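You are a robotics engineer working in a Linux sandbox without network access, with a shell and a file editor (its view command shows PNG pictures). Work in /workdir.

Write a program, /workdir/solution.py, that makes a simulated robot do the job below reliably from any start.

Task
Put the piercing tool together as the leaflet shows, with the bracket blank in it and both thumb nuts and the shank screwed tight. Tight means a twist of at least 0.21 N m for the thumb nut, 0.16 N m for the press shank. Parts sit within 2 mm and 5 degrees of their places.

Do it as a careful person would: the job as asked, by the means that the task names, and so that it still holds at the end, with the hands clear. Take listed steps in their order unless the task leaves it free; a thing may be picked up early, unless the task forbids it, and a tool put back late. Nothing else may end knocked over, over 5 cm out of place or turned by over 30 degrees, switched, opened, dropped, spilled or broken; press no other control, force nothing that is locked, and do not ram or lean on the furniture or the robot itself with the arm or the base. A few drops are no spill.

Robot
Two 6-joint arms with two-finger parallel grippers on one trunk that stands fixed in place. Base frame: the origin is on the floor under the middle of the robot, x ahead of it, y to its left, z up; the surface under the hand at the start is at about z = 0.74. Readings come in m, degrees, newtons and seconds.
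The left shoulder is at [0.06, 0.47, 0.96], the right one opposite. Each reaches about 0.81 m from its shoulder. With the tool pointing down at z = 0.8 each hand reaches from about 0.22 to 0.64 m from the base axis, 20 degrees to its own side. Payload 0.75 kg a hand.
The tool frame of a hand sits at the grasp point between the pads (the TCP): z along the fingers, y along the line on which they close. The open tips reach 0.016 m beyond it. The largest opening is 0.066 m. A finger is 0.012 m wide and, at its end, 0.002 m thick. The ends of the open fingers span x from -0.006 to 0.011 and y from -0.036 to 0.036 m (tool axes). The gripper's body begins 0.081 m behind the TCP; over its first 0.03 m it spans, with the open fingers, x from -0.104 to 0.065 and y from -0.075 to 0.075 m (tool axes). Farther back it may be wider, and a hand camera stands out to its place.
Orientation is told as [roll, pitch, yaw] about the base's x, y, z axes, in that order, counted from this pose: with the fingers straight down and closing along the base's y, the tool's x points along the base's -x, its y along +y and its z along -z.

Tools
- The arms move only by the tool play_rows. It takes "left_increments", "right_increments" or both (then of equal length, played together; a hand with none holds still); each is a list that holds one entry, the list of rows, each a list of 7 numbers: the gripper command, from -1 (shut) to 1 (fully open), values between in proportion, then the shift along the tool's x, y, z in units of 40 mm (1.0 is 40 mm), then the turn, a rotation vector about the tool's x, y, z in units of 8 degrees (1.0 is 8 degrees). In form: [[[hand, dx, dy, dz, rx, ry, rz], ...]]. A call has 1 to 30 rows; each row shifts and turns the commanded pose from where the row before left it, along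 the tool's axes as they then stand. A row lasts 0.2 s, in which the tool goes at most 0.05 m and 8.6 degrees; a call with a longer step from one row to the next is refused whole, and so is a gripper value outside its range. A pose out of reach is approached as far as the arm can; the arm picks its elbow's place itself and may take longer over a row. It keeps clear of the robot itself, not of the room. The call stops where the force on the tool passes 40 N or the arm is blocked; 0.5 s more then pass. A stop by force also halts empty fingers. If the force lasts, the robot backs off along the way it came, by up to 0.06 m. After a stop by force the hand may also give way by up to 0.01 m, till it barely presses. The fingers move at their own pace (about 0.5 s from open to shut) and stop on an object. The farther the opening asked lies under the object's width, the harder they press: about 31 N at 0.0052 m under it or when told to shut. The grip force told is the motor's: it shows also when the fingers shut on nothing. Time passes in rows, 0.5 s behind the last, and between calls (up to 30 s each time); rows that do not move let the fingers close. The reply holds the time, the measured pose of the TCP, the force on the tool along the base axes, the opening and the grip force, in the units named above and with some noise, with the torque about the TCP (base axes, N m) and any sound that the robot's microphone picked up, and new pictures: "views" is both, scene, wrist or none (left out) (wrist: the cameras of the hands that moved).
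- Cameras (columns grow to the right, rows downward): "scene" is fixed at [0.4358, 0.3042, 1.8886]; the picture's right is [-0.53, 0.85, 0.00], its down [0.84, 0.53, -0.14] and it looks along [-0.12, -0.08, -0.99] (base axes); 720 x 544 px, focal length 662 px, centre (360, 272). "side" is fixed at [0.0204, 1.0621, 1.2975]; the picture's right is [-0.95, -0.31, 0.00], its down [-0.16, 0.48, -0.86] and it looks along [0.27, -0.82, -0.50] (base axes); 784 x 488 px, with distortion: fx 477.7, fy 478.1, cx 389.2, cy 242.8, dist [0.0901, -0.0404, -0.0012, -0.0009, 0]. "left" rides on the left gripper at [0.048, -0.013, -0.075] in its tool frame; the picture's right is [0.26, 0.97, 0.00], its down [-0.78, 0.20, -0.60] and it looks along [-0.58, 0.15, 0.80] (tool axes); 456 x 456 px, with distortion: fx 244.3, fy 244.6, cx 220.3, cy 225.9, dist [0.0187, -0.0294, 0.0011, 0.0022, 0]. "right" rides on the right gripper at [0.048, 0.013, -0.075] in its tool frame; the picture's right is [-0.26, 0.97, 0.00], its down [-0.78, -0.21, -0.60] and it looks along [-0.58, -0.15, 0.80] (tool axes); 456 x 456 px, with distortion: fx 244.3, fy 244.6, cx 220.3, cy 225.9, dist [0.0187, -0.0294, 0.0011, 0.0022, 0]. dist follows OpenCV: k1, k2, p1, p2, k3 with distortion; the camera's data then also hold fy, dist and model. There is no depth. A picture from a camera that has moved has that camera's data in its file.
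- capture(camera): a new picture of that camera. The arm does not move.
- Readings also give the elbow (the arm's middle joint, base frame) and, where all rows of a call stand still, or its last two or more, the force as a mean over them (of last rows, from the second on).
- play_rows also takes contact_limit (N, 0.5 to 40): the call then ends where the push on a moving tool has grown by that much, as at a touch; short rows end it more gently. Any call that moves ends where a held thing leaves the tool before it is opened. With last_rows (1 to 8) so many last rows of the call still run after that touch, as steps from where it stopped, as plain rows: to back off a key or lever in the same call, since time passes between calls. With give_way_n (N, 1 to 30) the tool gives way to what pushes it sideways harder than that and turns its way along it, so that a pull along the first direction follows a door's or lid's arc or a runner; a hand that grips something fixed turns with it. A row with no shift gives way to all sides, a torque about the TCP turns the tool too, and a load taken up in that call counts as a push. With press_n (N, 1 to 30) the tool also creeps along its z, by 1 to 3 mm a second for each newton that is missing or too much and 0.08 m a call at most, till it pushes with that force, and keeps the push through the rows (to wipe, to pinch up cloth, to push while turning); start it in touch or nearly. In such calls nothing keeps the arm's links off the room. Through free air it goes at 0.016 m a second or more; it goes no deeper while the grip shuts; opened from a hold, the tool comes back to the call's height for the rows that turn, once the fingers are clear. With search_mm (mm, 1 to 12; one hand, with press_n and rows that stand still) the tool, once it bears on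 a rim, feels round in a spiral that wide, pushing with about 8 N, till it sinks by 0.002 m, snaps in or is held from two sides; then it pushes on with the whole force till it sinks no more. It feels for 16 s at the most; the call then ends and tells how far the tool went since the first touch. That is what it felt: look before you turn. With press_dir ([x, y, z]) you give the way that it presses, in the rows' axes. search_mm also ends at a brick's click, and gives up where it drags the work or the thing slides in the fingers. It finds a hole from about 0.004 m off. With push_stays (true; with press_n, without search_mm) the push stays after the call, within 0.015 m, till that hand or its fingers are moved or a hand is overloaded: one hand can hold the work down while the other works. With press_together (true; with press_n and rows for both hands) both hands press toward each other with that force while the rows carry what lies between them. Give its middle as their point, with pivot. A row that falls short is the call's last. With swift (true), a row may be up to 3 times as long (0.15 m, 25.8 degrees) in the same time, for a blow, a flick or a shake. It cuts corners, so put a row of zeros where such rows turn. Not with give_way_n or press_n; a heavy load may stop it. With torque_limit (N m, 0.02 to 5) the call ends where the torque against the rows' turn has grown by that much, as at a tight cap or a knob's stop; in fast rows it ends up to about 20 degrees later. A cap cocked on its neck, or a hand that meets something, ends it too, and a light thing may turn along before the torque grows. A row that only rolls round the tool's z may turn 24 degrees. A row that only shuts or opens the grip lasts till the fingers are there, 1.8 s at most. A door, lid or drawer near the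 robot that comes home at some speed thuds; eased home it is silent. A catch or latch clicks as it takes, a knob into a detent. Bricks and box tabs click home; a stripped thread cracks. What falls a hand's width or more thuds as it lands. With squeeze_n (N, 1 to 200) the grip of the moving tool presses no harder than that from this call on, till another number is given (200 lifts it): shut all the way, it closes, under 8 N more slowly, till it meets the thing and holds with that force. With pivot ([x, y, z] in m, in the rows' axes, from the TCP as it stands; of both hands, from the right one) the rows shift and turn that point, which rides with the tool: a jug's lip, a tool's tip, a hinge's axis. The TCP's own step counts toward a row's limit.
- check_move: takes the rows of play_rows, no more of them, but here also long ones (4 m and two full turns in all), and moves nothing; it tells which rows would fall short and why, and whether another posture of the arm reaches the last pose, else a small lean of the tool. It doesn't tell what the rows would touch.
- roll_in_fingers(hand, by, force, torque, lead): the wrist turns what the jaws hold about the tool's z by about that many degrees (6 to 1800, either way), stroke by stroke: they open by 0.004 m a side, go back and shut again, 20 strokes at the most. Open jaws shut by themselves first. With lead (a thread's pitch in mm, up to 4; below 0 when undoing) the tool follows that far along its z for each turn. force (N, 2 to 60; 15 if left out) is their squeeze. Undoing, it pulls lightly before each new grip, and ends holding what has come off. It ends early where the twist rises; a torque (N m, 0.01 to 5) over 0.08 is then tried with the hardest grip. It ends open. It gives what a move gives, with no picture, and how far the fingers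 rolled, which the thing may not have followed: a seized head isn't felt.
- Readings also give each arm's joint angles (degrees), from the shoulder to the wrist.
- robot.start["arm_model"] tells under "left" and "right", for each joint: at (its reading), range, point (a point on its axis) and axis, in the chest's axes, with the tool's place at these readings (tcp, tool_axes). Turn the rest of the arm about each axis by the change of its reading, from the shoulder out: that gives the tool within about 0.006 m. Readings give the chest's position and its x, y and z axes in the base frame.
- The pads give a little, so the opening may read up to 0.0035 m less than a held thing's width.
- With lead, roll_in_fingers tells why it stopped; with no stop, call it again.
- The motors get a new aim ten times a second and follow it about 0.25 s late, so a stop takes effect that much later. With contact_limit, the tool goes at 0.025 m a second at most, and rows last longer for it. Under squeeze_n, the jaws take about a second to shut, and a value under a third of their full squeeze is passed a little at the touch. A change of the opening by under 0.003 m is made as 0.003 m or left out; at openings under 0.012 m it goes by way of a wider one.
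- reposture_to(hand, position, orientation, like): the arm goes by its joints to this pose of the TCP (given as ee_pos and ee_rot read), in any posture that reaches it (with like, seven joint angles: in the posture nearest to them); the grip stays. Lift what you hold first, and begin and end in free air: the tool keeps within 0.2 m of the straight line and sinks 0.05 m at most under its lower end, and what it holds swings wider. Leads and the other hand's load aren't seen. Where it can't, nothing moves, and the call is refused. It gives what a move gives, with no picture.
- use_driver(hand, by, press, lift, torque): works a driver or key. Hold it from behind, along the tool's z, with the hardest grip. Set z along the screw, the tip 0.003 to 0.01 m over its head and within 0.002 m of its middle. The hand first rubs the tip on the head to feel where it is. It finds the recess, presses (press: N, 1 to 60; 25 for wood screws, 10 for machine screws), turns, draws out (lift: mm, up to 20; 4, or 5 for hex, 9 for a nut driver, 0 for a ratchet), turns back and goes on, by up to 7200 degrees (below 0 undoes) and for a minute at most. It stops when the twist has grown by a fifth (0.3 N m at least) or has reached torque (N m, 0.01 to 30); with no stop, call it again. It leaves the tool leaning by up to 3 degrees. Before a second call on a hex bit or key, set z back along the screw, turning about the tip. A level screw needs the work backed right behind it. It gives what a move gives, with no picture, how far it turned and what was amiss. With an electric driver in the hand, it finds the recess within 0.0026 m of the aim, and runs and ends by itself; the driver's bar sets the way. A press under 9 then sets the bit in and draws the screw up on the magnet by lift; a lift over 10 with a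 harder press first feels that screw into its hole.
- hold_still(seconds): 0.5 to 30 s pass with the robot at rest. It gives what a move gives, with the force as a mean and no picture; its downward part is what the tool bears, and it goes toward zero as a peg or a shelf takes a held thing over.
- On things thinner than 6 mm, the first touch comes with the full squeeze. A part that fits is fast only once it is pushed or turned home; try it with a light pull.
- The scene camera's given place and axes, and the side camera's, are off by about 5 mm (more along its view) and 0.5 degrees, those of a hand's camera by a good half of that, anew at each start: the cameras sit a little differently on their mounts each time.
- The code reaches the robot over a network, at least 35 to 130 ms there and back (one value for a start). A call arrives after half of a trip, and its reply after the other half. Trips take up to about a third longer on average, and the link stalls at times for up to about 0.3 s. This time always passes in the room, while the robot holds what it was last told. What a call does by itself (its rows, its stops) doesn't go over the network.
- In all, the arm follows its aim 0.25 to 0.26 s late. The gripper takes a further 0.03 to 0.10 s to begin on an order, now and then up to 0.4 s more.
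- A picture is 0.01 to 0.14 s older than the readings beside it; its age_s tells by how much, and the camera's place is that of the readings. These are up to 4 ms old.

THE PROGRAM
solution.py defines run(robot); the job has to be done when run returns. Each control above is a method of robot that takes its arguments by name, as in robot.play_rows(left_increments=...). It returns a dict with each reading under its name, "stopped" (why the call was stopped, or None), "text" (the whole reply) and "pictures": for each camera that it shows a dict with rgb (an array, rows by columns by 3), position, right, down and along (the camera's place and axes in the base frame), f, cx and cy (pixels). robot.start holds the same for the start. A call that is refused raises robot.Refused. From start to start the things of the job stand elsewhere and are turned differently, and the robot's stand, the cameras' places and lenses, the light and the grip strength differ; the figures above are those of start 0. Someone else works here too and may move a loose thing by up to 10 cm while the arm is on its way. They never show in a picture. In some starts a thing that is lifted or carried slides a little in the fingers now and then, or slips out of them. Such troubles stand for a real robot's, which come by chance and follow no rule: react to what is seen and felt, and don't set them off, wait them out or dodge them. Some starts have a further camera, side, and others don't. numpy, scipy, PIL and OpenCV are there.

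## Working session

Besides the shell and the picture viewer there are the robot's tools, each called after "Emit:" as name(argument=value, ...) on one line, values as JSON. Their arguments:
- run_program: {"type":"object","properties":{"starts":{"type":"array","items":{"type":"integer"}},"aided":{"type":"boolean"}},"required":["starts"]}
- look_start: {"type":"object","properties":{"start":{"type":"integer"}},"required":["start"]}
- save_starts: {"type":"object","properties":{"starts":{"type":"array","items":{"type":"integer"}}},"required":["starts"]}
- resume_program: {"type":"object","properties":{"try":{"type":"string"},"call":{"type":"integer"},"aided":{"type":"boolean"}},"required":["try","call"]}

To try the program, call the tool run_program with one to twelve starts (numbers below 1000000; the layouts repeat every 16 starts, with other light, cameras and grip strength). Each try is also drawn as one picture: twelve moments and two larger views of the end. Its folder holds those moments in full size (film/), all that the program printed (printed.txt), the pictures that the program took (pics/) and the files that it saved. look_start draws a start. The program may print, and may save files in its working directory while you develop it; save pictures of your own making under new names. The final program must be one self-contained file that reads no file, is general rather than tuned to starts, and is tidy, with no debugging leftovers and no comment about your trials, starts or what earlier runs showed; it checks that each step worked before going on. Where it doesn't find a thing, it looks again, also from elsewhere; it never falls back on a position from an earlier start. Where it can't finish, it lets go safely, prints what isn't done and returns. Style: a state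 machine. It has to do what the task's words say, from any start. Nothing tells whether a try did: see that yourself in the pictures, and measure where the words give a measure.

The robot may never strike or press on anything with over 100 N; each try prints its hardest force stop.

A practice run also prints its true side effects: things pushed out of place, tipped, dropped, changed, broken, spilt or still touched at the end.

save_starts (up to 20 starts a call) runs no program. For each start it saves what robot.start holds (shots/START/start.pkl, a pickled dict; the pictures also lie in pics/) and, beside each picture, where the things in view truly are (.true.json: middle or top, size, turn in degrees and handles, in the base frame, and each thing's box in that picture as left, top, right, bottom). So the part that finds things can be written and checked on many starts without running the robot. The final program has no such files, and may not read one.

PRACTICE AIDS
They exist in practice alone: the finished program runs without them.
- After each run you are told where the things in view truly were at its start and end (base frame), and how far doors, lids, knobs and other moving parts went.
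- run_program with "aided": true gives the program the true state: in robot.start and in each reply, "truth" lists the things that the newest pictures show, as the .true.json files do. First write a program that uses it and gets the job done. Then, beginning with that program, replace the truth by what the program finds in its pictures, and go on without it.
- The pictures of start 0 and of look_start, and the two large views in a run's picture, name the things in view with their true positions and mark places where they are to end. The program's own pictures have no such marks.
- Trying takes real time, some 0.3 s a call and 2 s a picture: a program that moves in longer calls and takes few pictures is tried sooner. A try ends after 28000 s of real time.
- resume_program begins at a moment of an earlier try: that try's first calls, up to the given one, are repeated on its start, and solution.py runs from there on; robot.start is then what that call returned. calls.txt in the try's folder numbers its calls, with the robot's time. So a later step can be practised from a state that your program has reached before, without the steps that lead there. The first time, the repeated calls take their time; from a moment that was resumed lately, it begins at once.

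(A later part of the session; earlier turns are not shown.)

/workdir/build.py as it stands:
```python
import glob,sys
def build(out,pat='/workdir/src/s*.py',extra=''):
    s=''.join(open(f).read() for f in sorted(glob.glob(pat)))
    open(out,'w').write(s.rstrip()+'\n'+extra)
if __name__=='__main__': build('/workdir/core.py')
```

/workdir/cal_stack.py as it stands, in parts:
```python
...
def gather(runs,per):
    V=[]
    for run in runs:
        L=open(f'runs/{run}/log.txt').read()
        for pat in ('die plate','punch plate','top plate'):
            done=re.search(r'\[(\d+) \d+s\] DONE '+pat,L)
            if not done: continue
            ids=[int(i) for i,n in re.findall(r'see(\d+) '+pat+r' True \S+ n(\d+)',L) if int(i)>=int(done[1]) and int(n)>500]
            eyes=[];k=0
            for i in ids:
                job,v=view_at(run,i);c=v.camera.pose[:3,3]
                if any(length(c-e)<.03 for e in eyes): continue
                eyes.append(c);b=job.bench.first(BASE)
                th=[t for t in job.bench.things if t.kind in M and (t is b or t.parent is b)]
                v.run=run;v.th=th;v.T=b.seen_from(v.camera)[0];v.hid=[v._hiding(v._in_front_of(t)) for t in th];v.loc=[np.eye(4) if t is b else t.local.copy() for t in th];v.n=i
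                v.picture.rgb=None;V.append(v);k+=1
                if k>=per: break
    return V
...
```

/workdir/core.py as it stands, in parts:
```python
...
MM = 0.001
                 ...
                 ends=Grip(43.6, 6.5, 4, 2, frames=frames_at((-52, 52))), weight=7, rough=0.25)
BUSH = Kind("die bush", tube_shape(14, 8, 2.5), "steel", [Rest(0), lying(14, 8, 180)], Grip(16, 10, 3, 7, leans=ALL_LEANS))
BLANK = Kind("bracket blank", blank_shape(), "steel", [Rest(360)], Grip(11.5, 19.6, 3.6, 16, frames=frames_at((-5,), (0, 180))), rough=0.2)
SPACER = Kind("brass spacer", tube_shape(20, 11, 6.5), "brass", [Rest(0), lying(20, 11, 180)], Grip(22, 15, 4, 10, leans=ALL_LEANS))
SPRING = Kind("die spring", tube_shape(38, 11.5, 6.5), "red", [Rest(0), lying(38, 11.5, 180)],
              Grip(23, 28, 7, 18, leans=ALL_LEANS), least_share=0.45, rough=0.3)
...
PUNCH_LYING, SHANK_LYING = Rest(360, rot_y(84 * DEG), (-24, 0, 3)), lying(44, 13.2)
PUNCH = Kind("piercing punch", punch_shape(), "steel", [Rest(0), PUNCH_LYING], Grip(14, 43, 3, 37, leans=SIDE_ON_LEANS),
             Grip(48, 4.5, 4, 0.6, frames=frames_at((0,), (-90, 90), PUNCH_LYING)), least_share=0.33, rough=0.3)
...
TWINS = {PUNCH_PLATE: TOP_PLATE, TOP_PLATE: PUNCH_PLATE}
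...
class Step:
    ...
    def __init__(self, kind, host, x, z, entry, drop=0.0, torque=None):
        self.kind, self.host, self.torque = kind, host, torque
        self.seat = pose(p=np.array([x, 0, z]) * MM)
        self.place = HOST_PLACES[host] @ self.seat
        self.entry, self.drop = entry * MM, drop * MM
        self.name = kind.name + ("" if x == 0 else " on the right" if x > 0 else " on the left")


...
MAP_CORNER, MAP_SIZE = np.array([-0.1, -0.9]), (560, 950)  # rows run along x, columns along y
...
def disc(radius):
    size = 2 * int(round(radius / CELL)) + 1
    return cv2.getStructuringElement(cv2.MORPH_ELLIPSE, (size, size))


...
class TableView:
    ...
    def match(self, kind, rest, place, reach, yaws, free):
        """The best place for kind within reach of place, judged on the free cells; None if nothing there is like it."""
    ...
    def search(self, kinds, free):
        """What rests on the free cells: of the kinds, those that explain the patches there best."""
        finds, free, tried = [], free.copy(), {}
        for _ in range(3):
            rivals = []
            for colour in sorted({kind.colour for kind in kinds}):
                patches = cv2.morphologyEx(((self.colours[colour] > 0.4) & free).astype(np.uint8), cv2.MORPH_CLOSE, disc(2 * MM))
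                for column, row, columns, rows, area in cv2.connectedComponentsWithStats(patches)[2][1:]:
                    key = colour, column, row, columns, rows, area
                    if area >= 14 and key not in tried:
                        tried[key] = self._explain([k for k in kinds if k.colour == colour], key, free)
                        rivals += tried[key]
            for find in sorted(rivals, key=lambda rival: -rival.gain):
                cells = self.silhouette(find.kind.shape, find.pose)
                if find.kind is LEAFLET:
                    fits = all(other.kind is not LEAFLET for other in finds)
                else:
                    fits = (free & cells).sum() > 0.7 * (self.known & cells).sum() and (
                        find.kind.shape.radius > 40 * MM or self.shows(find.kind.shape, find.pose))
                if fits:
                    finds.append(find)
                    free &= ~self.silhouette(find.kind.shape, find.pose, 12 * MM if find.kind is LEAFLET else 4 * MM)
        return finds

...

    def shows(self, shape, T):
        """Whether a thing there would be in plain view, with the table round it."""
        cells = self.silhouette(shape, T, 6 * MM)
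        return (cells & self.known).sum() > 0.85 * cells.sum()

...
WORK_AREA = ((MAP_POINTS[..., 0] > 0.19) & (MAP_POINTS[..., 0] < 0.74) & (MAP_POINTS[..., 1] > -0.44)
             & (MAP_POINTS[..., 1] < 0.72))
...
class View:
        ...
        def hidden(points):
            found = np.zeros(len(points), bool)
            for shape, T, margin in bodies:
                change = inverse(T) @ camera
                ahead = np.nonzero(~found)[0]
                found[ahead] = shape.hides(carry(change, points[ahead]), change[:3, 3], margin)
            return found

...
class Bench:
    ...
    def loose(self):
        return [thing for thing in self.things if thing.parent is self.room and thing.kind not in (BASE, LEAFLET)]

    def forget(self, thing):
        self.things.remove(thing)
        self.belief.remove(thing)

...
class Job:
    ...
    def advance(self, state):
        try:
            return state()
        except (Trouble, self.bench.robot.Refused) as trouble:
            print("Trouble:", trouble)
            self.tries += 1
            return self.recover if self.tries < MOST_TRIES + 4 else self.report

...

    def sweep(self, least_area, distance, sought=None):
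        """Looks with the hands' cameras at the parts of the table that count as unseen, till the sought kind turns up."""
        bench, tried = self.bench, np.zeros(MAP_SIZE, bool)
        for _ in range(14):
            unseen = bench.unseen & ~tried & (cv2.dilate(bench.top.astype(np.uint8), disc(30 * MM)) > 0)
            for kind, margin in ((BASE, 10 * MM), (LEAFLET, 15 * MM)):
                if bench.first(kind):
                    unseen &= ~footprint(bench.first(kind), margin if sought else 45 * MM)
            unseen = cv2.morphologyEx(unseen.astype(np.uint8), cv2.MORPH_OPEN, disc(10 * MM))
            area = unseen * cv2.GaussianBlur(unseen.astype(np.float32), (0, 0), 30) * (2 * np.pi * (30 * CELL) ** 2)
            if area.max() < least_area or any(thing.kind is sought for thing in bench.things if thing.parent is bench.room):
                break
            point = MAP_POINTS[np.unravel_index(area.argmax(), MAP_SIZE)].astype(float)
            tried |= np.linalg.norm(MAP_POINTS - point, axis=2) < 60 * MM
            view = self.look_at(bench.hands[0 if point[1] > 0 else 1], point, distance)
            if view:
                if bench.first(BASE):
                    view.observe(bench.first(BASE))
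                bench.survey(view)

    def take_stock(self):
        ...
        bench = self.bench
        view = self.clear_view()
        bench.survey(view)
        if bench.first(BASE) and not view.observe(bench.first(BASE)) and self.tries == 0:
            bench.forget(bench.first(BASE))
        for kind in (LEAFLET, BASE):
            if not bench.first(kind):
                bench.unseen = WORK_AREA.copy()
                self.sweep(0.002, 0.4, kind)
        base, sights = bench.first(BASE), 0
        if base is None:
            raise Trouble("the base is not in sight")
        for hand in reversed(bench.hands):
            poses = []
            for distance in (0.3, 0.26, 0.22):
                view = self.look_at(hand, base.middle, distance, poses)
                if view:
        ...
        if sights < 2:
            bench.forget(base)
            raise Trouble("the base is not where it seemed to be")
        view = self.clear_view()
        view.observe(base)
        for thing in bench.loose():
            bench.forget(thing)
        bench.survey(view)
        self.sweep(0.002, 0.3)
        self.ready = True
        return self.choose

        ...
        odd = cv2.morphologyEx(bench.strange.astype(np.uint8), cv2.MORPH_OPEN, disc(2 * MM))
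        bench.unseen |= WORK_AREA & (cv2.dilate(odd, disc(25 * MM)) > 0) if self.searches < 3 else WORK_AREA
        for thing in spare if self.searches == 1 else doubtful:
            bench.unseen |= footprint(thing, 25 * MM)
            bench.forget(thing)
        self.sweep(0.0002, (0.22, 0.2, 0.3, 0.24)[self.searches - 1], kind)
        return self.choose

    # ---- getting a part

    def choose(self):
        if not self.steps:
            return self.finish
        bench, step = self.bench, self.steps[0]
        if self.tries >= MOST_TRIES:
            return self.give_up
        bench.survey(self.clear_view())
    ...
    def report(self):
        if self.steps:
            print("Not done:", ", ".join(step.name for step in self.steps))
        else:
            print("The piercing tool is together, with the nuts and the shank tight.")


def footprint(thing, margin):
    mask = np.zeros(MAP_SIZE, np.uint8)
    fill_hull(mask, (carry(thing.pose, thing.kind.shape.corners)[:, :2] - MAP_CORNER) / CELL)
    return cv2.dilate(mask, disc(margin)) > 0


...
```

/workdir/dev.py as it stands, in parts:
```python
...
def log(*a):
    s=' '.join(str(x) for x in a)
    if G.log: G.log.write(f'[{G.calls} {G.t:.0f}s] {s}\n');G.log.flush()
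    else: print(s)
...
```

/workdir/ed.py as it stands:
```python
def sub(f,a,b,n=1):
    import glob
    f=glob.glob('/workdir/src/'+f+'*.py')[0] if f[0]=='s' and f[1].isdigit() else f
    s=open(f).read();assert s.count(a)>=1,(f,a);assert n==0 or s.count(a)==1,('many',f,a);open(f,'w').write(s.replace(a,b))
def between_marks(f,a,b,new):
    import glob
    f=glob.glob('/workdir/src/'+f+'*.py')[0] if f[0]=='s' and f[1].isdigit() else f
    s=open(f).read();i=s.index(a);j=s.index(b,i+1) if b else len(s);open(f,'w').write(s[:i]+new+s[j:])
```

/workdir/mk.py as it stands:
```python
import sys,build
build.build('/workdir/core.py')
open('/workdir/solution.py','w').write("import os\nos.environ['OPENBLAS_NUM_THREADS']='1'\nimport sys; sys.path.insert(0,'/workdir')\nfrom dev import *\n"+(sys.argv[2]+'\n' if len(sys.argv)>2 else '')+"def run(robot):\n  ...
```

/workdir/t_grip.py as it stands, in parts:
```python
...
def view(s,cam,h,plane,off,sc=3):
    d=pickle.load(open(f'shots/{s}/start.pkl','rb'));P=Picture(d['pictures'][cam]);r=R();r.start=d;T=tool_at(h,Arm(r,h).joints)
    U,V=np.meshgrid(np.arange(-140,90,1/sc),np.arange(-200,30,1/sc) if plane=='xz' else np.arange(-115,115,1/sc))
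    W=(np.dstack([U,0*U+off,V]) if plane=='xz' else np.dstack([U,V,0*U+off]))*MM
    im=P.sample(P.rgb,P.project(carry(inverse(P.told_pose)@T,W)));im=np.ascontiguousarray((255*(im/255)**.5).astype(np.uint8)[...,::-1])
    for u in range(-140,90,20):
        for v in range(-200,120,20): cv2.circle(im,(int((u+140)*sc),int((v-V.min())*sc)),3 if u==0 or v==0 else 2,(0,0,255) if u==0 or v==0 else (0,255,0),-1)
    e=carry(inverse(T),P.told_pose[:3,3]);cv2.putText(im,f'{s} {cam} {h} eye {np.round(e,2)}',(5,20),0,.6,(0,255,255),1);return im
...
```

View /workdir/v/a.png

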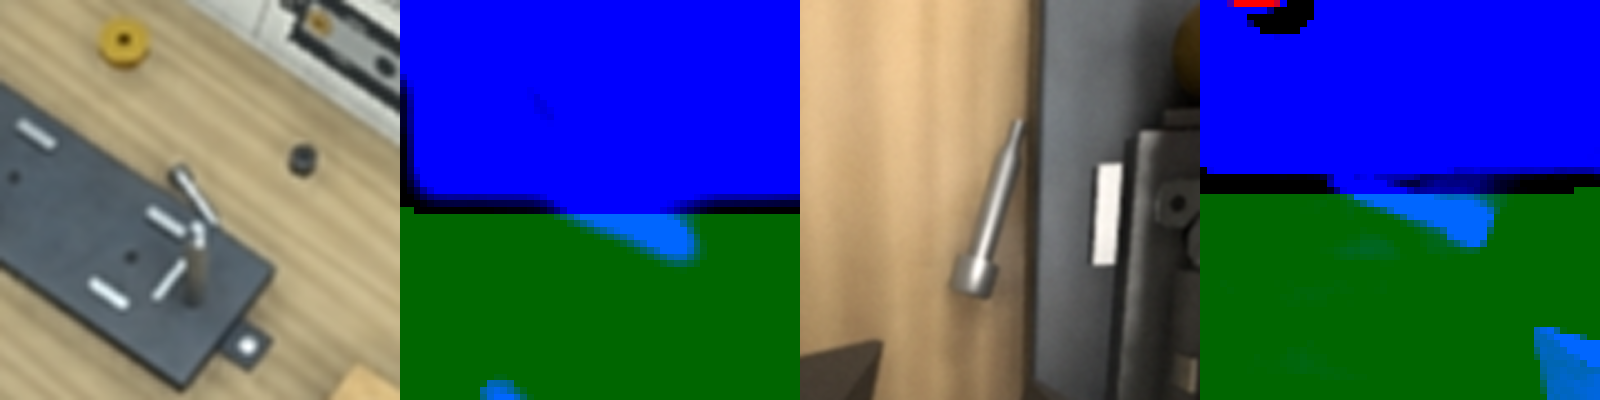

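```bash
cd /workdir; python - <<'E'
from ed import *
sub('s50','self.shows(find.kind.shape, find.pose))','self.shows(find.kind.shape, find.pose, 0.55 if find.likeness > 0.9 else 0.85))')
sub('s50','''    def shows(self, shape, T):
        """Whether a thing there would be in plain view, with the table round it."""''','''    def shows(self, shape, T, share=0.85):
        """Whether that share of a thing there, with the table round it, would be in plain view."""''')
sub('s50','> 0.85 * cells.sum()','> share * cells.sum()')
sub('s80','def sweep(self, least_area, distance, sought=None):','def sweep(self, distance, sought=None):')
sub('s80','bench, tried = self.bench, np.zeros(MAP_SIZE, bool)','bench, tried, close = self.bench, np.zeros(MAP_SIZE, bool), distance < 0.3')
sub('s80','margin if sought else 45 * MM','margin if close else 45 * MM')
sub('s80','if area.max() < least_area or any(thing.kind is sought for thing in bench.things if thing.parent is bench.room):','if area.max() < (0.0002 if close else 0.002) or (sought and any(thing.kind is sought for thing in bench.things if thing.parent is bench.room)):')
sub('s80','self.sweep(0.002, 0.4, kind)','self.sweep(0.4, kind)')
between_marks('s80','        self.sweep(0.002, 0.3)','    # ---- getting a part','''        self.sweep(0.3)
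        if any(self.surplus(step.kind) < 0 for step in self.steps if step.kind not in TWINS):
            self.look_again([thing for thing in bench.loose() if self.surplus(thing.kind) > 0 and thing.kind.shape.radius < 40 * MM], 0.22)
        self.ready = True
        return self.choose

    def surplus(self, kind):
        """How many more of the kind are thought to lie on the table than are still needed."""
        return sum(thing.kind is kind for thing in self.bench.loose()) - sum(step.kind is kind for step in self.steps)

    def look_again(self, doubtful, distance, sought=None):
        """Looks from near by at the doubtful things, and at whatever was odd or hidden."""
        bench = self.bench
        odd = cv2.morphologyEx(bench.strange.astype(np.uint8), cv2.MORPH_OPEN, disc(2 * MM))
        bench.unseen |= WORK_AREA & (cv2.dilate(odd, disc(25 * MM)) > 0)
        for thing in doubtful:
            bench.unseen |= footprint(thing, 25 * MM)
            bench.forget(thing)
        self.sweep(distance, sought)

    def search(self):
        """Looks for a missing part: first among the spare things, then among all that it may be taken for, then everywhere."""
        bench, kind = self.bench, self.steps[0].kind
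        self.searches += 1
        if self.searches > 4:
            return self.give_up
        doubtful = [thing for thing in bench.loose() if not thing.examined and thing.kind.shape.radius < 2.5 * kind.shape.radius]
        spare = [thing for thing in doubtful if self.surplus(thing.kind) > 0]
        for thing in spare:
            if TWINS.get(thing.kind) is kind:
                thing.kind, thing.rest = kind, kind.rests[0]
                return self.choose
        if self.searches > 2:
            bench.unseen = WORK_AREA.copy()
        unreached = [thing for thing in bench.loose() if thing.kind is kind and thing not in doubtful]
        self.look_again(unreached + (spare if self.searches == 1 else doubtful), (0.22, 0.2, 0.29, 0.24)[self.searches - 1], kind)
        return self.choose

''')
sub('s80','''        spare = [thing for thing in doubtful if self.surplus(thing.kind) > 0]
''','''        spare = [thing for thing in doubtful if self.surplus(thing.kind) > 0 and thing.kind is not kind]
''')
sub('s80','''        unreached = [thing for thing in bench.loose() if thing.kind is kind and thing not in doubtful]
        self.look_again(unreached + (spare if self.searches == 1 else doubtful), (0.22, 0.2, 0.29, 0.24)[self.searches - 1], kind)''','''        again = [thing for thing in bench.loose() if thing.kind is kind or thing in (spare if self.searches == 1 else doubtful)]
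        self.look_again(again, (0.22, 0.2, 0.29, 0.24)[self.searches - 1], kind)''')
sub('s80',' and thing.kind is not kind]',']')
E
python build.py; python t_find.py 0 5 8 16 21 32 37 2>&1 | cut -c1-260; python mk.py ""; cat solution.py; cat > sm.py <<'E'
"""summary of runs: sm.py 024"""
import sys,re,glob
for d in sorted(glob.glob(f'/workdir/runs/{sys.argv[1]}_*'),key=lambda d:int(re.findall(r'start(\d+)',d)[0])):
    out=[];L=open(d+'/log.txt').read()
    for n,l in re.findall(r'\[(\d+) \d+s\] ((?:DONE|PRINT|EXC).*)',L):
        for x,y in (('piercing ',''),('thumb ',''),('brass ',''),('press ',''),('bracket ',''),('die bush','bush'),('die spring','spring'),(' on the right',' R'),(' on the left',' L')): l=l.replace(x,y)
        m=re.match(r'DONE (.*) tries (\d+) misses (\d+) strokes (\d+)',l)
        if m:
            t,k,s=map(int,m.groups()[1:])
            if t>1+any(w in m[1] for w in('punch R','punch L','top','shank')) or k or s>11: out.append(f'{n} {m[1]} t{t} m{k}'+f' s{s}'*bool(s))
        else: out.append(n+' '+l[6:].replace('Trouble: ','!').replace('the ','')[:24 if 'Not done' in l or 'together' in l else 70])
    print(d.split('_')[-1],' | '.join(out))
E
```

```text
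0 3.5s leafle(0.611,0.196,-89) base(0.386,0.150,91) top:0.52 !press shank/1~punch plate:58:0.78 !thumb nut/0~brass spacer:5:0.94 !die bush/0~thumb nut:91:0.75 !press shank/1~punch plate:92:0.91 | missing ['blank', 'punch', 'pring', 'punch', 'b nut'] far 0.692
5 3.7s leafle(0.709,0.146,-91) base(0.483,0.146,91) top:0.41 pun:0.11 wooden(0.484,-0.080,90) | missing [' bush', 'pring'] far 0.796
8 3.8s leafle(0.661,0.121,-91) base(0.433,0.096,91) top:0.28 pun:-0.38 wooden(0.432,-0.128,90) !thumb nut/0~brass spacer:8:0.97 !die bush/1~piercing punch:6:0.89 | missing [] far 0.742
Traceback (most recent call last):
  File "/workdir/t_find.py", line 22, in <module>
    d=pickle.load(open(f'shots/{s}/start.pkl','rb'));P=Picture(d['pictures']['scene']);r=R();r.start=d;t0=time.process_time()
                  ~~~~^^^^^^^^^^^^^^^^^^^^^^^^^^^^^
FileNotFoundError: [Errno 2] No such file or directory: 'shots/16/start.pkl'
import os
os.environ['OPENBLAS_NUM_THREADS']='1'
import sys; sys.path.insert(0,'/workdir')
from dev import *
def run(robot):
    go(robot,)
```

Emit:
run_program(starts=[2,3,5,6,7,8,9,10,11,12,13,14])

```text
start 2: the program ran to its end; ended at 856 s after 460 calls; force stops 13, the hardest at 53 N; side effects: none; picture: runs/024_start2/film.png
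truly, at the start (base frame, m): die plate middle [0.396, 0.257, 0.759], turned -103.0 degrees; bracket blank middle [0.517, 0.356, 0.75], turned -88.0 degrees; punch plate middle [0.704, 0.329, 0.745], turned 135.0 degrees; top plate middle [0.598, -0.355, 0.753], turned -25.0 degrees; die bush middle [0.616, -0.102, 0.747], turned 147.0 degrees; brass spacer middle [0.362, 0.002, 0.75], turned 46.0 degrees; die spring middle [0.525, 0.209, 0.759], turned -124.0 degrees; piercing punch middle [0.412, 0.052, 0.745], turned 74.0 degrees; die bush middle [0.352, 0.078, 0.747], turned -61.0 degrees; brass spacer middle [0.633, 0.214, 0.75], turned 27.0 degrees; die spring middle [0.618, 0.116, 0.759], turned -122.0 degrees; piercing punch middle [0.392, -0.176, 0.745], turned 103.0 degrees; thumb nut middle [0.444, -0.29, 0.747], turned -12.0 degrees; thumb nut middle [0.45, 0.121, 0.747], turned -177.0 degrees; press shank middle [0.396, -0.093, 0.753], turned 56.0 degrees
truly, at the end (base frame, m): die plate middle [0.397, 0.436, 0.759], turned 135.0 degrees; bracket blank middle [0.517, 0.356, 0.75], turned -88.0 degrees; punch plate middle [0.704, 0.329, 0.745], turned 135.0 degrees; top plate middle [0.598, -0.355, 0.753], turned -25.0 degrees; die bush middle [0.616, -0.102, 0.747], turned 147.0 degrees; brass spacer middle [0.362, 0.002, 0.75], turned 46.0 degrees; die spring middle [0.525, 0.209, 0.759], turned -124.0 degrees; piercing punch middle [0.412, 0.052, 0.745], turned 74.0 degrees; die bush middle [0.352, 0.078, 0.747], turned -61.0 degrees; brass spacer middle [0.633, 0.214, 0.75], turned 27.0 degrees; die spring middle [0.618, 0.116, 0.759], turned -122.0 degrees; piercing punch middle [0.392, -0.176, 0.745], turned 103.0 degrees; thumb nut middle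 [0.444, -0.29, 0.747], turned -12.0 degrees; thumb nut middle [0.449, 0.12, 0.747], turned 180.0 degrees; press shank middle [0.396, -0.093, 0.753], turned 56.0 degrees
[351] Trouble: stopped in row 21 (left hand): the force on the tool passed its limit at 41 N (the readings are from 
[354] Trouble: stopped in row 4 (left hand): the force on the tool passed its limit at 46 N (the readings are from a
[357] Trouble: stopped in row 4 (left hand): the force on the tool passed its limit at 52 N (the readings are from a
[360] Trouble: stopped in row 4 (left hand): the force on the tool passed its limit at 43 N (the readings are from a
[363] Trouble: stopped in row 4 (left hand): the force on the tool passed its limit at 49 N (the readings are from a
[366] Trouble: stopped in row 8 (left hand): the arm was blocked; the commanded pose is now the measured one
[418] Trouble: stopped in row 15 (left hand): the force on the tool passed its limit at 40 N (the readings are from 
[421] Trouble: stopped in row 5 (left hand): the force on the tool passed its limit at 53 N (the readings are from a
[424] Trouble: stopped in row 4 (left hand): the force on the tool passed its limit at 40 N (the readings are from a
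[427] Trouble: stopped in row 5 (left hand): the arm was blocked; the commanded pose is now the measured one
[430] Trouble: stopped in row 4 (left hand): the force on the tool passed its limit at 40 N (the readings are from a
[433] Trouble: stopped in row 5 (left hand): the force on the tool passed its limit at 40 N (the readings are from a
[436] Trouble: stopped in row 5 (left hand): the force on the tool passed its limit at 40 N (the readings are from a
[439] Trouble: stopped in row 6 (left hand): the force on the tool passed its limit at 40 N (the readings are from a
[442] Trouble: stopped in row 6 (left hand): the force on the tool passed its limit at 40 N (the readings are from a
[460] Not done: die plate, die bush on the right, die bush on the left, bracket blank, brass spacer on the right, br
end report die plate calls 460 t 856 cpu 40

start 3: the program ran to its end; ended at 1108 s after 825 calls; force stops 0; side effects: none; picture: runs/024_start3/film.png
truly, at the start (base frame, m): die plate middle [0.301, 0.131, 0.759], turned -122.0 degrees; bracket blank middle [0.371, 0.57, 0.75], turned 103.0 degrees; punch plate middle [0.521, 0.128, 0.745], turned -78.0 degrees; top plate middle [0.487, -0.212, 0.753], turned -94.0 degrees; die bush middle [0.548, 0.343, 0.747], turned -177.0 degrees; brass spacer middle [0.254, 0.277, 0.75], turned 62.0 degrees; die spring middle [0.492, 0.445, 0.759], turned 156.0 degrees; piercing punch middle [0.371, -0.053, 0.745], turned -71.0 degrees; die bush middle [0.326, 0.265, 0.747], turned -112.0 degrees; brass spacer middle [0.447, 0.283, 0.75], turned 70.0 degrees; die spring middle [0.401, 0.288, 0.759], turned -31.0 degrees; piercing punch middle [0.675, -0.182, 0.745], turned 8.0 degrees; thumb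 nut middle [0.265, -0.035, 0.747], turned 95.0 degrees; thumb nut middle [0.305, -0.171, 0.747], turned -42.0 degrees; press shank middle [0.602, -0.143, 0.753], turned 77.0 degrees; leaflet middle [0.664, 0.135, 0.883], turned -89.0 degrees
truly, at the end (base frame, m): die plate middle [0.435, 0.105, 0.777], turned -90.0 degrees; bracket blank middle [0.371, 0.57, 0.75], turned 103.0 degrees; punch plate middle [0.521, 0.128, 0.745], turned -78.0 degrees; top plate middle [0.487, -0.212, 0.753], turned -94.0 degrees; die bush middle [0.548, 0.343, 0.747], turned -177.0 degrees; brass spacer middle [0.254, 0.277, 0.75], turned 62.0 degrees; die spring middle [0.492, 0.445, 0.759], turned 156.0 degrees; piercing punch middle [0.371, -0.053, 0.745], turned -71.0 degrees; die bush middle [0.545, 0.461, 0.747], turned -117.0 degrees; brass spacer middle [0.447, 0.283, 0.75], turned 70.0 degrees; die spring middle [0.401, 0.288, 0.759], turned -31.0 degrees; piercing punch middle [0.675, -0.182, 0.745], turned 8.0 degrees; thumb nut middle [0.265, -0.035, 0.747], turned 95.0 degrees; thumb nut middle [0.305, -0.171, 0.747], turned -42.0 degrees; press shank middle [0.602, -0.143, 0.753], turned 77.0 degrees
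[222] Trouble: the die bush on the right does not go in
[402] Trouble: the die bush on the right does not go in
[427] Trouble: the die bush cannot be brought to its seat as it is held
[451] Trouble: the die bush cannot be brought to its seat as it is held
[477] Trouble: the die bush cannot be brought to its seat as it is held
[643] Trouble: the die bush on the right does not go in
[812] Trouble: the die bush on the right does not go in
[825] Not done: die bush on the right, die bush on the left, bracket blank, brass spacer on the right, brass spacer 
end report die bush on the right calls 825 t 1108 cpu 72

start 5: the program ran to its end; ended at 2638 s after 2023 calls; force stops 0; side effects: none; picture: runs/024_start5/film.png
truly, at the start (base frame, m): die plate middle [0.394, 0.415, 0.759], turned -179.0 degrees; bracket blank middle [0.449, 0.646, 0.75], turned -106.0 degrees; punch plate middle [0.587, 0.437, 0.745], turned -91.0 degrees; top plate middle [0.579, -0.225, 0.753], turned 102.0 degrees; die bush middle [0.306, 0.199, 0.747], turned 28.0 degrees; brass spacer middle [0.575, 0.232, 0.75], turned -73.0 degrees; die spring middle [0.402, 0.251, 0.759], turned 43.0 degrees; piercing punch middle [0.577, 0.139, 0.745], turned -141.0 degrees; die bush middle [0.457, 0.315, 0.747], turned -17.0 degrees; brass spacer middle [0.495, 0.411, 0.75], turned 127.0 degrees; die spring middle [0.511, 0.345, 0.759], turned -114.0 degrees; piercing punch middle [0.374, 0.032, 0.745], turned 17.0 degrees; thumb nut middle [0.378, -0.128, 0.747], turned 144.0 degrees; thumb nut middle [0.485, -0.255, 0.747], turned -152.0 degrees; press shank middle [0.408, -0.287, 0.753], turned 12.0 degrees; leaflet middle [0.714, 0.155, 0.883], turned -90.0 degrees
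truly, at the end (base frame, m): die plate middle [0.486, 0.155, 0.777], turned -90.0 degrees; bracket blank middle [0.485, 0.156, 0.782], turned -90.0 degrees; punch plate middle [0.486, 0.155, 0.821], turned -90.0 degrees; top plate middle [0.486, 0.155, 0.839], turned 90.0 degrees; die bush middle [0.486, 0.197, 0.765], turned 116.0 degrees; brass spacer middle [0.485, 0.238, 0.768], turned -114.0 degrees; die spring middle [0.486, 0.239, 0.797], turned 43.0 degrees; piercing punch middle [0.485, 0.114, 0.812], turned 99.0 degrees; die bush middle [0.486, 0.113, 0.765], turned 8.0 degrees; brass spacer middle [0.485, 0.07, 0.768], turned 36.0 degrees; die spring middle [0.485, 0.07, 0.797], turned 95.0 degrees; piercing punch middle [0.486, 0.196, 0.812], turned 116.0 degrees; thumb nut middle [0.485, 0.071, 0.848], turned -174.0 degrees; thumb nut middle [0.485, 0.239, 0.848], turned -152.0 degrees; press shank middle [0.486, 0.155, 0.863], turned -9.0 degrees
[268] Trouble: the die bush on the right does not go in
[498] Trouble: the die bush on the right does not go in
[2023] The piercing tool is together, with the nuts and the shank tight.
end report ALL calls 2023 t 2638 cpu 131

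start 6: the program ran to its end; ended at 2341 s after 1716 calls; force stops 0; side effects: none; picture: runs/024_start6/film.png
truly, at the start (base frame, m): die plate middle [0.286, 0.175, 0.759], turned -45.0 degrees; bracket blank middle [0.483, 0.333, 0.75], turned 89.0 degrees; punch plate middle [0.455, 0.558, 0.745], turned -10.0 degrees; top plate middle [0.48, -0.355, 0.753], turned -175.0 degrees; die bush middle [0.511, -0.025, 0.747], turned 35.0 degrees; brass spacer middle [0.365, -0.055, 0.75], turned -121.0 degrees; die spring middle [0.417, 0.372, 0.759], turned 73.0 degrees; piercing punch middle [0.46, -0.248, 0.745], turned 165.0 degrees; die bush middle [0.245, 0.326, 0.747], turned 29.0 degrees; brass spacer middle [0.392, 0.325, 0.75], turned 115.0 degrees; die spring middle [0.325, 0.422, 0.759], turned 108.0 degrees; piercing punch middle [0.342, 0.07, 0.745], turned -7.0 degrees; thumb nut middle [0.345, -0.134, 0.747], turned -30.0 degrees; thumb nut middle [0.298, -0.047, 0.747], turned 126.0 degrees; press shank middle [0.602, -0.179, 0.753], turned -157.0 degrees; leaflet middle [0.64, 0.077, 0.883], turned -92.0 degrees
truly, at the end (base frame, m): die plate middle [0.435, 0.105, 0.777], turned 90.0 degrees; bracket blank middle [0.435, 0.106, 0.782], turned -90.0 degrees; punch plate middle [0.436, 0.105, 0.821], turned 90.0 degrees; top plate middle [0.435, 0.104, 0.839], turned -90.0 degrees; die bush middle [0.435, 0.147, 0.765], turned 13.0 degrees; brass spacer middle [0.435, 0.189, 0.768], turned 158.0 degrees; die spring middle [0.435, 0.021, 0.797], turned -17.0 degrees; piercing punch middle [0.435, 0.064, 0.812], turned 96.0 degrees; die bush middle [0.435, 0.064, 0.765], turned 152.0 degrees; brass spacer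 middle [0.435, 0.021, 0.768], turned -112.0 degrees; die spring middle [0.436, 0.189, 0.797], turned -61.0 degrees; piercing punch middle [0.435, 0.146, 0.812], turned 117.0 degrees; thumb nut middle [0.435, 0.189, 0.848], turned -55.0 degrees; thumb nut middle [0.435, 0.021, 0.848], turned 158.0 degrees; press shank middle [0.435, 0.104, 0.863], turned -171.0 degrees
[222] Trouble: the die bush on the right does not go in
[442] Trouble: the die bush on the left does not go in
[471] Trouble: the die bush cannot be brought to its seat as it is held
[1184] Trouble: stopped in row 5 (right hand): the held thing left the tool; the commanded pose is now the measured o
[1203] Trouble: stopped in row 18 (right hand): the held thing left the tool; the commanded pose is now the measured 
[1716] The piercing tool is together, with the nuts and the shank tight.
end report ALL calls 1716 t 2341 cpu 121

start 7: the program ran to its end; ended at 982 s after 508 calls; force stops 0; side effects: none; picture: runs/024_start7/film.png
truly, at the start (base frame, m): die plate middle [0.459, 0.454, 0.759], turned 13.0 degrees; bracket blank middle [0.471, 0.624, 0.75], turned -68.0 degrees; punch plate middle [0.687, 0.543, 0.745], turned -115.0 degrees; top plate middle [0.691, -0.191, 0.753], turned 74.0 degrees; die bush middle [0.284, 0.478, 0.747], turned 89.0 degrees; brass spacer middle [0.419, 0.211, 0.75], turned -65.0 degrees; die spring middle [0.579, 0.224, 0.759], turned -134.0 degrees; piercing punch middle [0.32, 0.121, 0.745], turned 70.0 degrees; die bush middle [0.615, 0.374, 0.747], turned 108.0 degrees; brass spacer middle [0.357, 0.281, 0.75], turned -25.0 degrees; die spring middle [0.58, 0.141, 0.759], turned 148.0 degrees; piercing punch middle [0.593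, 0.073, 0.745], turned 126.0 degrees; thumb nut middle [0.473, -0.198, 0.747], turned 80.0 degrees; thumb nut middle [0.308, 0.019, 0.747], turned -99.0 degrees; press shank middle [0.383, 0.082, 0.753], turned 74.0 degrees; leaflet middle [0.719, 0.147, 0.883], turned -91.0 degrees
truly, at the end (base frame, m): die plate middle [0.486, 0.155, 0.777], turned 90.0 degrees; bracket blank middle [0.486, 0.155, 0.782], turned -90.0 degrees; punch plate middle [0.687, 0.543, 0.745], turned -115.0 degrees; top plate middle [0.691, -0.191, 0.753], turned 74.0 degrees; die bush middle [0.486, 0.196, 0.765], turned 179.0 degrees; brass spacer middle [0.419, 0.211, 0.75], turned -65.0 degrees; die spring middle [0.579, 0.224, 0.759], turned -134.0 degrees; piercing punch middle [0.32, 0.121, 0.745], turned 70.0 degrees; die bush middle [0.486, 0.114, 0.765], turned 89.0 degrees; brass spacer middle [0.357, 0.281, 0.75], turned -25.0 degrees; die spring middle [0.58, 0.141, 0.759], turned 148.0 degrees; piercing punch middle [0.283, 0.237, 0.745], turned 0.0 degrees; thumb nut middle [0.473, -0.198, 0.747], turned 80.0 degrees; thumb nut middle [0.308, 0.019, 0.747], turned -99.0 degrees; press shank middle [0.383, 0.082, 0.753], turned 74.0 degrees
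[262] Trouble: the die bush on the right does not go in
[508] Not done: bracket blank, brass spacer on the right, brass spacer on the left, die spring on the right, die spr
end report bracket blank calls 508 t 982 cpu 75

start 8: the program ran to its end; ended at 2353 s after 1699 calls; force stops 0; side effects: none; picture: runs/024_start8/film.png
truly, at the start (base frame, m): die plate middle [0.289, 0.289, 0.759], turned 82.0 degrees; bracket blank middle [0.366, 0.445, 0.75], turned 168.0 degrees; punch plate middle [0.514, 0.378, 0.745], turned -75.0 degrees; top plate middle [0.617, -0.26, 0.753], turned 31.0 degrees; die bush middle [0.527, 0.248, 0.747], turned -102.0 degrees; brass spacer middle [0.259, 0.147, 0.75], turned -173.0 degrees; die spring middle [0.247, 0.454, 0.759], turned -144.0 degrees; piercing punch middle [0.49, 0.056, 0.745], turned 162.0 degrees; die bush middle [0.546, 0.023, 0.747], turned 97.0 degrees; brass spacer middle [0.375, 0.279, 0.75], turned -105.0 degrees; die spring middle [0.624, 0.444, 0.759], turned 118.0 degrees; piercing punch middle [0.293, 0.077, 0.745], turned -57.0 degrees; thumb nut middle [0.545, 0.15, 0.747], turned 170.0 degrees; thumb nut middle [0.416, -0.356, 0.747], turned -58.0 degrees; press shank middle [0.412, -0.255, 0.753], turned -47.0 degrees
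truly, at the end (base frame, m): die plate middle [0.435, 0.106, 0.777], turned -90.0 degrees; bracket blank middle [0.435, 0.106, 0.782], turned -90.0 degrees; punch plate middle [0.435, 0.105, 0.821], turned 90.0 degrees; top plate middle [0.435, 0.104, 0.839], turned 90.0 degrees; die bush middle [0.435, 0.064, 0.765], turned -116.0 degrees; brass spacer middle [0.435, 0.189, 0.768], turned 7.0 degrees; die spring middle [0.435, 0.189, 0.797], turned 19.0 degrees; die bush middle [0.435, 0.147, 0.765], turned 81.0 degrees; brass spacer middle [0.435, 0.02, 0.768], turned 75.0 degrees; die spring middle [0.435, 0.02, 0.797], turned -152.0 degrees; piercing punch middle [0.435, 0.064, 0.812], turned 81.0 degrees; thumb nut middle [0.435, 0.021, 0.848], turned 19.0 degrees; thumb nut middle [0.435, 0.189, 0.848], turned -73.0 degrees; press shank middle [0.435, 0.104, 0.863], turned -155.0 degrees
[102] Trouble: the die bush cannot be brought to its seat as it is held
[260] Trouble: the die bush is not seen in the fingers
[446] Trouble: the die bush has turned in the fingers
[873] Trouble: the piercing punch cannot be brought to its seat as it is held
[1699] The piercing tool is together, with the nuts and the shank tight.
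end report ALL calls 1699 t 2353 cpu 127

start 9: the program ran to its end; ended at 2453 s after 1698 calls; force stops 0; side effects: none; picture: runs/024_start9/film.png
truly, at the start (base frame, m): die plate middle [0.267, -0.016, 0.759], turned -94.0 degrees; bracket blank middle [0.375, 0.532, 0.75], turned -13.0 degrees; punch plate middle [0.457, 0.372, 0.745], turned -163.0 degrees; top plate middle [0.497, -0.042, 0.753], turned -103.0 degrees; die bush middle [0.387, -0.04, 0.747], turned -1.0 degrees; brass spacer middle [0.344, -0.057, 0.75], turned 93.0 degrees; die spring middle [0.424, 0.282, 0.759], turned 134.0 degrees; piercing punch middle [0.587, -0.169, 0.745], turned -74.0 degrees; die bush middle [0.463, 0.459, 0.747], turned -76.0 degrees; brass spacer middle [0.301, 0.23, 0.75], turned 16.0 degrees; die spring middle [0.509, 0.258, 0.759], turned 116.0 degrees; piercing punch middle [0.323, 0.126, 0.745], turned -166.0 degrees; thumb nut middle [0.438, -0.21, 0.747], turned -170.0 degrees; thumb nut middle [0.332, -0.187, 0.747], turned -101.0 degrees; press shank middle [0.685, -0.217, 0.753], turned -66.0 degrees; leaflet middle [0.664, 0.105, 0.883], turned -90.0 degrees
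truly, at the end (base frame, m): die plate middle [0.435, 0.104, 0.777], turned -90.0 degrees; bracket blank middle [0.436, 0.104, 0.782], turned -90.0 degrees; punch plate middle [0.436, 0.105, 0.821], turned -90.0 degrees; top plate middle [0.434, 0.105, 0.839], turned -90.0 degrees; die bush middle [0.435, 0.146, 0.765], turned -78.0 degrees; brass spacer middle [0.435, 0.02, 0.768], turned -175.0 degrees; die spring middle [0.436, 0.021, 0.797], turned -62.0 degrees; piercing punch middle [0.435, 0.146, 0.812], turned 111.0 degrees; die bush middle [0.436, 0.063, 0.765], turned 10.0 degrees; brass spacer middle [0.436, 0.189, 0.768], turned -111.0 degrees; die spring middle [0.435, 0.189, 0.797], turned -95.0 degrees; piercing punch middle [0.435, 0.064, 0.812], turned 81.0 degrees; thumb nut middle [0.435, 0.189, 0.848], turned 132.0 degrees; thumb nut middle [0.435, 0.021, 0.848], turned 162.0 degrees; press shank middle [0.434, 0.105, 0.863], turned -14.0 degrees
[231] Trouble: the die bush on the right does not go in
[1698] The piercing tool is together, with the nuts and the shank tight.
end report ALL calls 1698 t 2453 cpu 124

start 10: the program ran to its end; ended at 225 s after 94 calls; force stops 0; side effects: none; picture: runs/024_start10/film.png
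truly, at the start (base frame, m): die plate middle [0.222, 0.321, 0.759], turned -104.0 degrees; bracket blank middle [0.459, 0.438, 0.75], turned -172.0 degrees; punch plate middle [0.389, 0.271, 0.745], turned -174.0 degrees; top plate middle [0.552, -0.322, 0.753], turned -104.0 degrees; die bush middle [0.418, 0.33, 0.747], turned -6.0 degrees; brass spacer middle [0.224, 0.052, 0.75], turned -176.0 degrees; die spring middle [0.315, 0.532, 0.759], turned -137.0 degrees; piercing punch middle [0.452, -0.183, 0.745], turned 62.0 degrees; die bush middle [0.27, 0.189, 0.747], turned 131.0 degrees; brass spacer middle [0.225, 0.551, 0.75], turned 146.0 degrees; die spring middle [0.291, 0.336, 0.759], turned -67.0 degrees; piercing punch middle [0.294, -0.163, 0.745], turned -13.0 degrees; thumb nut middle [0.263, -0.317, 0.747], turned 144.0 degrees; thumb nut middle [0.23, -0.087, 0.747], turned -137.0 degrees; press shank middle [0.442, -0.35, 0.753], turned 133.0 degrees; leaflet middle [0.586, 0.047, 0.883], turned -89.0 degrees
truly, at the end (base frame, m): die plate middle [0.222, 0.321, 0.759], turned -104.0 degrees; bracket blank middle [0.459, 0.438, 0.75], turned -172.0 degrees; punch plate middle [0.389, 0.271, 0.745], turned -174.0 degrees; top plate middle [0.552, -0.322, 0.753], turned -104.0 degrees; die bush middle [0.418, 0.33, 0.747], turned -6.0 degrees; brass spacer middle [0.224, 0.052, 0.75], turned -176.0 degrees; die spring middle [0.315, 0.532, 0.759], turned -137.0 degrees; piercing punch middle [0.452, -0.183, 0.745], turned 62.0 degrees; die bush middle [0.27, 0.189, 0.747], turned 131.0 degrees; brass spacer middle [0.225, 0.551, 0.75], turned 146.0 degrees; die spring middle [0.291, 0.336, 0.759], turned -67.0 degrees; piercing punch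 middle [0.294, -0.163, 0.745], turned -13.0 degrees; thumb nut middle [0.263, -0.317, 0.747], turned 144.0 degrees; thumb nut middle [0.23, -0.087, 0.747], turned -137.0 degrees; press shank middle [0.442, -0.35, 0.753], turned 133.0 degrees
[41] Trouble: the left arm fell short
[49] Trouble: the left arm fell short
[57] Trouble: the left arm fell short
[65] Trouble: the left arm fell short
[73] Trouble: the left arm fell short
[81] Trouble: the left arm fell short
[89] Trouble: the left arm fell short
[94] Not done: die plate, die bush on the right, die bush on the left, bracket blank, brass spacer on the right, br
end report die plate calls 94 t 224 cpu 21

start 11: the program ran to its end; ended at 908 s after 397 calls; force stops 0; side effects: none; picture: runs/024_start11/film.png
truly, at the start (base frame, m): die plate middle [0.354, 0.383, 0.759], turned 85.0 degrees; bracket blank middle [0.346, 0.558, 0.75], turned 20.0 degrees; punch plate middle [0.559, 0.385, 0.745], turned 62.0 degrees; top plate middle [0.638, -0.258, 0.753], turned 128.0 degrees; die bush middle [0.435, 0.302, 0.747], turned -76.0 degrees; brass spacer middle [0.609, 0.073, 0.75], turned -166.0 degrees; die spring middle [0.301, 0.1, 0.759], turned 126.0 degrees; piercing punch middle [0.367, 0.099, 0.745], turned 134.0 degrees; die bush middle [0.605, 0.128, 0.747], turned 6.0 degrees; brass spacer middle [0.324, 0.185, 0.75], turned -12.0 degrees; die spring middle [0.427, 0.432, 0.759], turned 114.0 degrees; piercing punch middle [0.409, 0.023, 0.745], turned -156.0 degrees; thumb nut middle [0.379, 0.278, 0.747], turned 33.0 degrees; thumb nut middle [0.403, -0.041, 0.747], turned -172.0 degrees; press shank middle [0.346, -0.043, 0.753], turned 104.0 degrees
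truly, at the end (base frame, m): die plate middle [0.486, 0.155, 0.777], turned -90.0 degrees; bracket blank middle [0.485, 0.155, 0.782], turned -90.0 degrees; punch plate middle [0.559, 0.385, 0.745], turned 62.0 degrees; top plate middle [0.638, -0.258, 0.753], turned 128.0 degrees; die bush middle [0.486, 0.114, 0.765], turned -64.0 degrees; brass spacer middle [0.609, 0.073, 0.75], turned -166.0 degrees; die spring middle [0.301, 0.1, 0.759], turned 126.0 degrees; piercing punch middle [0.367, 0.099, 0.745], turned 134.0 degrees; die bush middle [0.486, 0.196, 0.765], turned -31.0 degrees; brass spacer middle [0.324, 0.185, 0.75], turned -12.0 degrees; die spring middle [0.427, 0.432, 0.759], turned 114.0 degrees; piercing punch middle [0.409, 0.023, 0.745], turned -156.0 degrees; thumb nut middle [0.379, 0.278, 0.747], turned 33.0 degrees; thumb nut middle [0.403, -0.041, 0.747], turned -172.0 degrees; press shank middle [0.346, -0.043, 0.753], turned 104.0 degrees
[173] Trouble: the die bush has turned in the fingers
[202] Trouble: the die bush cannot be brought to its seat as it is held
[397] Not done: bracket blank, brass spacer on the right, brass spacer on the left, die spring on the right, die spr
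end report bracket blank calls 397 t 908 cpu 71

start 12: the program ran to its end; ended at 327 s after 145 calls; force stops 0; side effects: none; picture: runs/024_start12/film.png
truly, at the start (base frame, m): die plate middle [0.249, 0.217, 0.759], turned -47.0 degrees; bracket blank middle [0.247, 0.405, 0.75], turned 86.0 degrees; punch plate middle [0.546, 0.506, 0.745], turned 91.0 degrees; top plate middle [0.566, -0.219, 0.753], turned 41.0 degrees; die bush middle [0.311, 0.389, 0.747], turned -44.0 degrees; brass spacer middle [0.444, 0.56, 0.75], turned 101.0 degrees; die spring middle [0.459, 0.428, 0.759], turned 16.0 degrees; piercing punch middle [0.276, -0.125, 0.745], turned -115.0 degrees; die bush middle [0.214, 0.601, 0.747], turned 149.0 degrees; brass spacer middle [0.394, 0.406, 0.75], turned -11.0 degrees; die spring middle [0.362, 0.334, 0.759], turned 165.0 degrees; piercing punch middle [0.416, -0.054, 0.745], turned 159.0 degrees; thumb nut middle [0.425, -0.237, 0.747], turned 107.0 degrees; thumb nut middle [0.317, -0.052, 0.747], turned 27.0 degrees; press shank middle [0.306, -0.183, 0.753], turned 77.0 degrees; leaflet middle [0.586, 0.119, 0.883], turned -80.0 degrees
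truly, at the end (base frame, m): die plate middle [0.386, 0.154, 0.777], turned 90.0 degrees; bracket blank middle [0.247, 0.405, 0.75], turned 86.0 degrees; punch plate middle [0.546, 0.506, 0.745], turned 91.0 degrees; top plate middle [0.566, -0.219, 0.753], turned 41.0 degrees; die bush middle [0.207, -0.067, 0.748], turned 17.0 degrees; brass spacer middle [0.444, 0.56, 0.75], turned 101.0 degrees; die spring middle [0.459, 0.428, 0.759], turned 16.0 degrees; piercing punch middle [0.276, -0.125, 0.745], turned -115.0 degrees; die bush middle [0.214, 0.601, 0.747], turned 149.0 degrees; brass spacer middle [0.394, 0.406, 0.75], turned -11.0 degrees; die spring middle [0.362, 0.334, 0.759], turned 165.0 degrees; piercing punch middle [0.416, -0.054, 0.745], turned 159.0 degrees; thumb nut middle [0.425, -0.237, 0.747], turned 107.0 degrees; thumb nut middle [0.317, -0.052, 0.747], turned 27.0 degrees; press shank middle [0.306, -0.183, 0.753], turned 77.0 degrees
[99] Trouble: the die bush cannot be brought to its seat as it is held
[102] Trouble: the left arm fell short
[105] Trouble: the left arm fell short
[108] Trouble: the left arm fell short
[111] Trouble: the left arm fell short
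[114] Trouble: the left arm fell short
[117] Trouble: the left arm fell short
[120] Trouble: the left arm fell short
[123] Trouble: the left arm fell short
[126] Trouble: the left arm fell short
[129] Trouble: the left arm fell short
[132] Trouble: the left arm fell short
[135] Trouble: the left arm fell short
[138] Trouble: stopped in row 7 (left hand): the held thing left the tool; the commanded pose is now the measured on
[145] Not done: die bush on the right, die bush on the left, bracket blank, brass spacer on the right, brass spacer 
end report die bush on the right calls 145 t 327 cpu 23

start 13: the program ran to its end; ended at 1057 s after 573 calls; force stops 0; side effects: none; picture: runs/024_start13/film.png
truly, at the start (base frame, m): die plate middle [0.262, 0.121, 0.759], turned 100.0 degrees; bracket blank middle [0.252, 0.488, 0.75], turned -98.0 degrees; punch plate middle [0.491, 0.32, 0.745], turned -89.0 degrees; top plate middle [0.496, -0.344, 0.753], turned 91.0 degrees; die bush middle [0.298, 0.322, 0.747], turned 89.0 degrees; brass spacer middle [0.394, 0.304, 0.75], turned -100.0 degrees; die spring middle [0.431, 0.243, 0.759], turned 9.0 degrees; piercing punch middle [0.479, -0.143, 0.745], turned -169.0 degrees; die bush middle [0.22, 0.252, 0.747], turned -112.0 degrees; brass spacer middle [0.468, 0.061, 0.75], turned -70.0 degrees; die spring middle [0.341, 0.215, 0.759], turned -8.0 degrees; piercing punch middle [0.326, -0.316, 0.745], turned 23.0 degrees; thumb nut middle [0.29, -0.106, 0.747], turned -50.0 degrees; thumb nut middle [0.323, -0.253, 0.747], turned -176.0 degrees; press shank middle [0.482, -0.048, 0.753], turned 124.0 degrees; leaflet middle [0.616, 0.052, 0.883], turned -89.0 degrees
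truly, at the end (base frame, m): die plate middle [0.385, 0.055, 0.777], turned -90.0 degrees; bracket blank middle [0.386, 0.054, 0.782], turned -90.0 degrees; punch plate middle [0.491, 0.32, 0.745], turned -89.0 degrees; top plate middle [0.496, -0.344, 0.753], turned 91.0 degrees; die bush middle [0.385, 0.013, 0.765], turned 46.0 degrees; brass spacer middle [0.394, 0.304, 0.75], turned -100.0 degrees; die spring middle [0.431, 0.243, 0.759], turned 9.0 degrees; piercing punch middle [0.479, -0.143, 0.745], turned -169.0 degrees; die bush middle [0.386, 0.096, 0.765], turned -50.0 degrees; brass spacer middle [0.468, 0.061, 0.75], turned -70.0 degrees; die spring middle [0.341, 0.215, 0.759], turned -8.0 degrees; piercing punch middle [0.326, -0.316, 0.745], turned 23.0 degrees; thumb nut middle [0.29, -0.106, 0.747], turned -50.0 degrees; thumb nut middle [0.323, -0.253, 0.747], turned -176.0 degrees; press shank middle [0.482, -0.048, 0.753], turned 124.0 degrees
[230] Trouble: the die bush on the right does not go in
[259] Trouble: the die bush cannot be brought to its seat as it is held
[320] Trouble: the die bush has turned in the fingers
[352] Trouble: the die bush cannot be brought to its seat as it is held
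[379] Trouble: the die bush cannot be brought to its seat as it is held
[573] Not done: bracket blank, brass spacer on the right, brass spacer on the left, die spring on the right, die spr
end report bracket blank calls 573 t 1056 cpu 92

start 14: the program ran to its end; ended at 849 s after 377 calls; force stops 0; side effects: none; picture: runs/024_start14/film.png
truly, at the start (base frame, m): die plate middle [0.29, 0.267, 0.759], turned -67.0 degrees; bracket blank middle [0.302, 0.414, 0.75], turned -30.0 degrees; punch plate middle [0.541, 0.346, 0.745], turned 78.0 degrees; top plate middle [0.62, -0.348, 0.753], turned 70.0 degrees; die bush middle [0.51, -0.026, 0.747], turned -164.0 degrees; brass spacer middle [0.518, 0.092, 0.75], turned -130.0 degrees; die spring middle [0.408, 0.166, 0.759], turned -165.0 degrees; piercing punch middle [0.474, -0.357, 0.745], turned -103.0 degrees; die bush middle [0.265, -0.011, 0.747], turned 38.0 degrees; brass spacer middle [0.45, 0.348, 0.75], turned -51.0 degrees; die spring middle [0.624, 0.269, 0.759], turned -129.0 degrees; piercing punch middle [0.338, -0.011, 0.745], turned 150.0 degrees; thumb nut middle [0.519, -0.138, 0.747], turned 17.0 degrees; thumb nut middle [0.321, -0.201, 0.747], turned -164.0 degrees; press shank middle [0.255, -0.132, 0.753], turned -140.0 degrees; leaflet middle [0.666, -0.015, 0.883], turned -92.0 degrees
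truly, at the end (base frame, m): die plate middle [0.435, 0.006, 0.777], turned 90.0 degrees; bracket blank middle [0.436, 0.006, 0.782], turned -90.0 degrees; punch plate middle [0.541, 0.346, 0.745], turned 78.0 degrees; top plate middle [0.62, -0.348, 0.753], turned 70.0 degrees; die bush middle [0.436, 0.047, 0.765], turned -179.0 degrees; brass spacer middle [0.518, 0.092, 0.75], turned -130.0 degrees; die spring middle [0.408, 0.166, 0.759], turned -165.0 degrees; piercing punch middle [0.474, -0.357, 0.745], turned -103.0 degrees; die bush middle [0.436, -0.036, 0.765], turned -51.0 degrees; brass spacer middle [0.45, 0.348, 0.75], turned -51.0 degrees; die spring middle [0.624, 0.269, 0.759], turned -129.0 degrees; piercing punch middle [0.338, -0.011, 0.745], turned 150.0 degrees; thumb nut middle [0.519, -0.138, 0.747], turned 17.0 degrees; thumb nut middle [0.321, -0.201, 0.747], turned -164.0 degrees; press shank middle [0.255, -0.132, 0.753], turned -140.0 degrees
[377] Not done: bracket blank, brass spacer on the right, brass spacer on the left, die spring on the right, die spr
end report bracket blank calls 377 t 849 cpu 63
```

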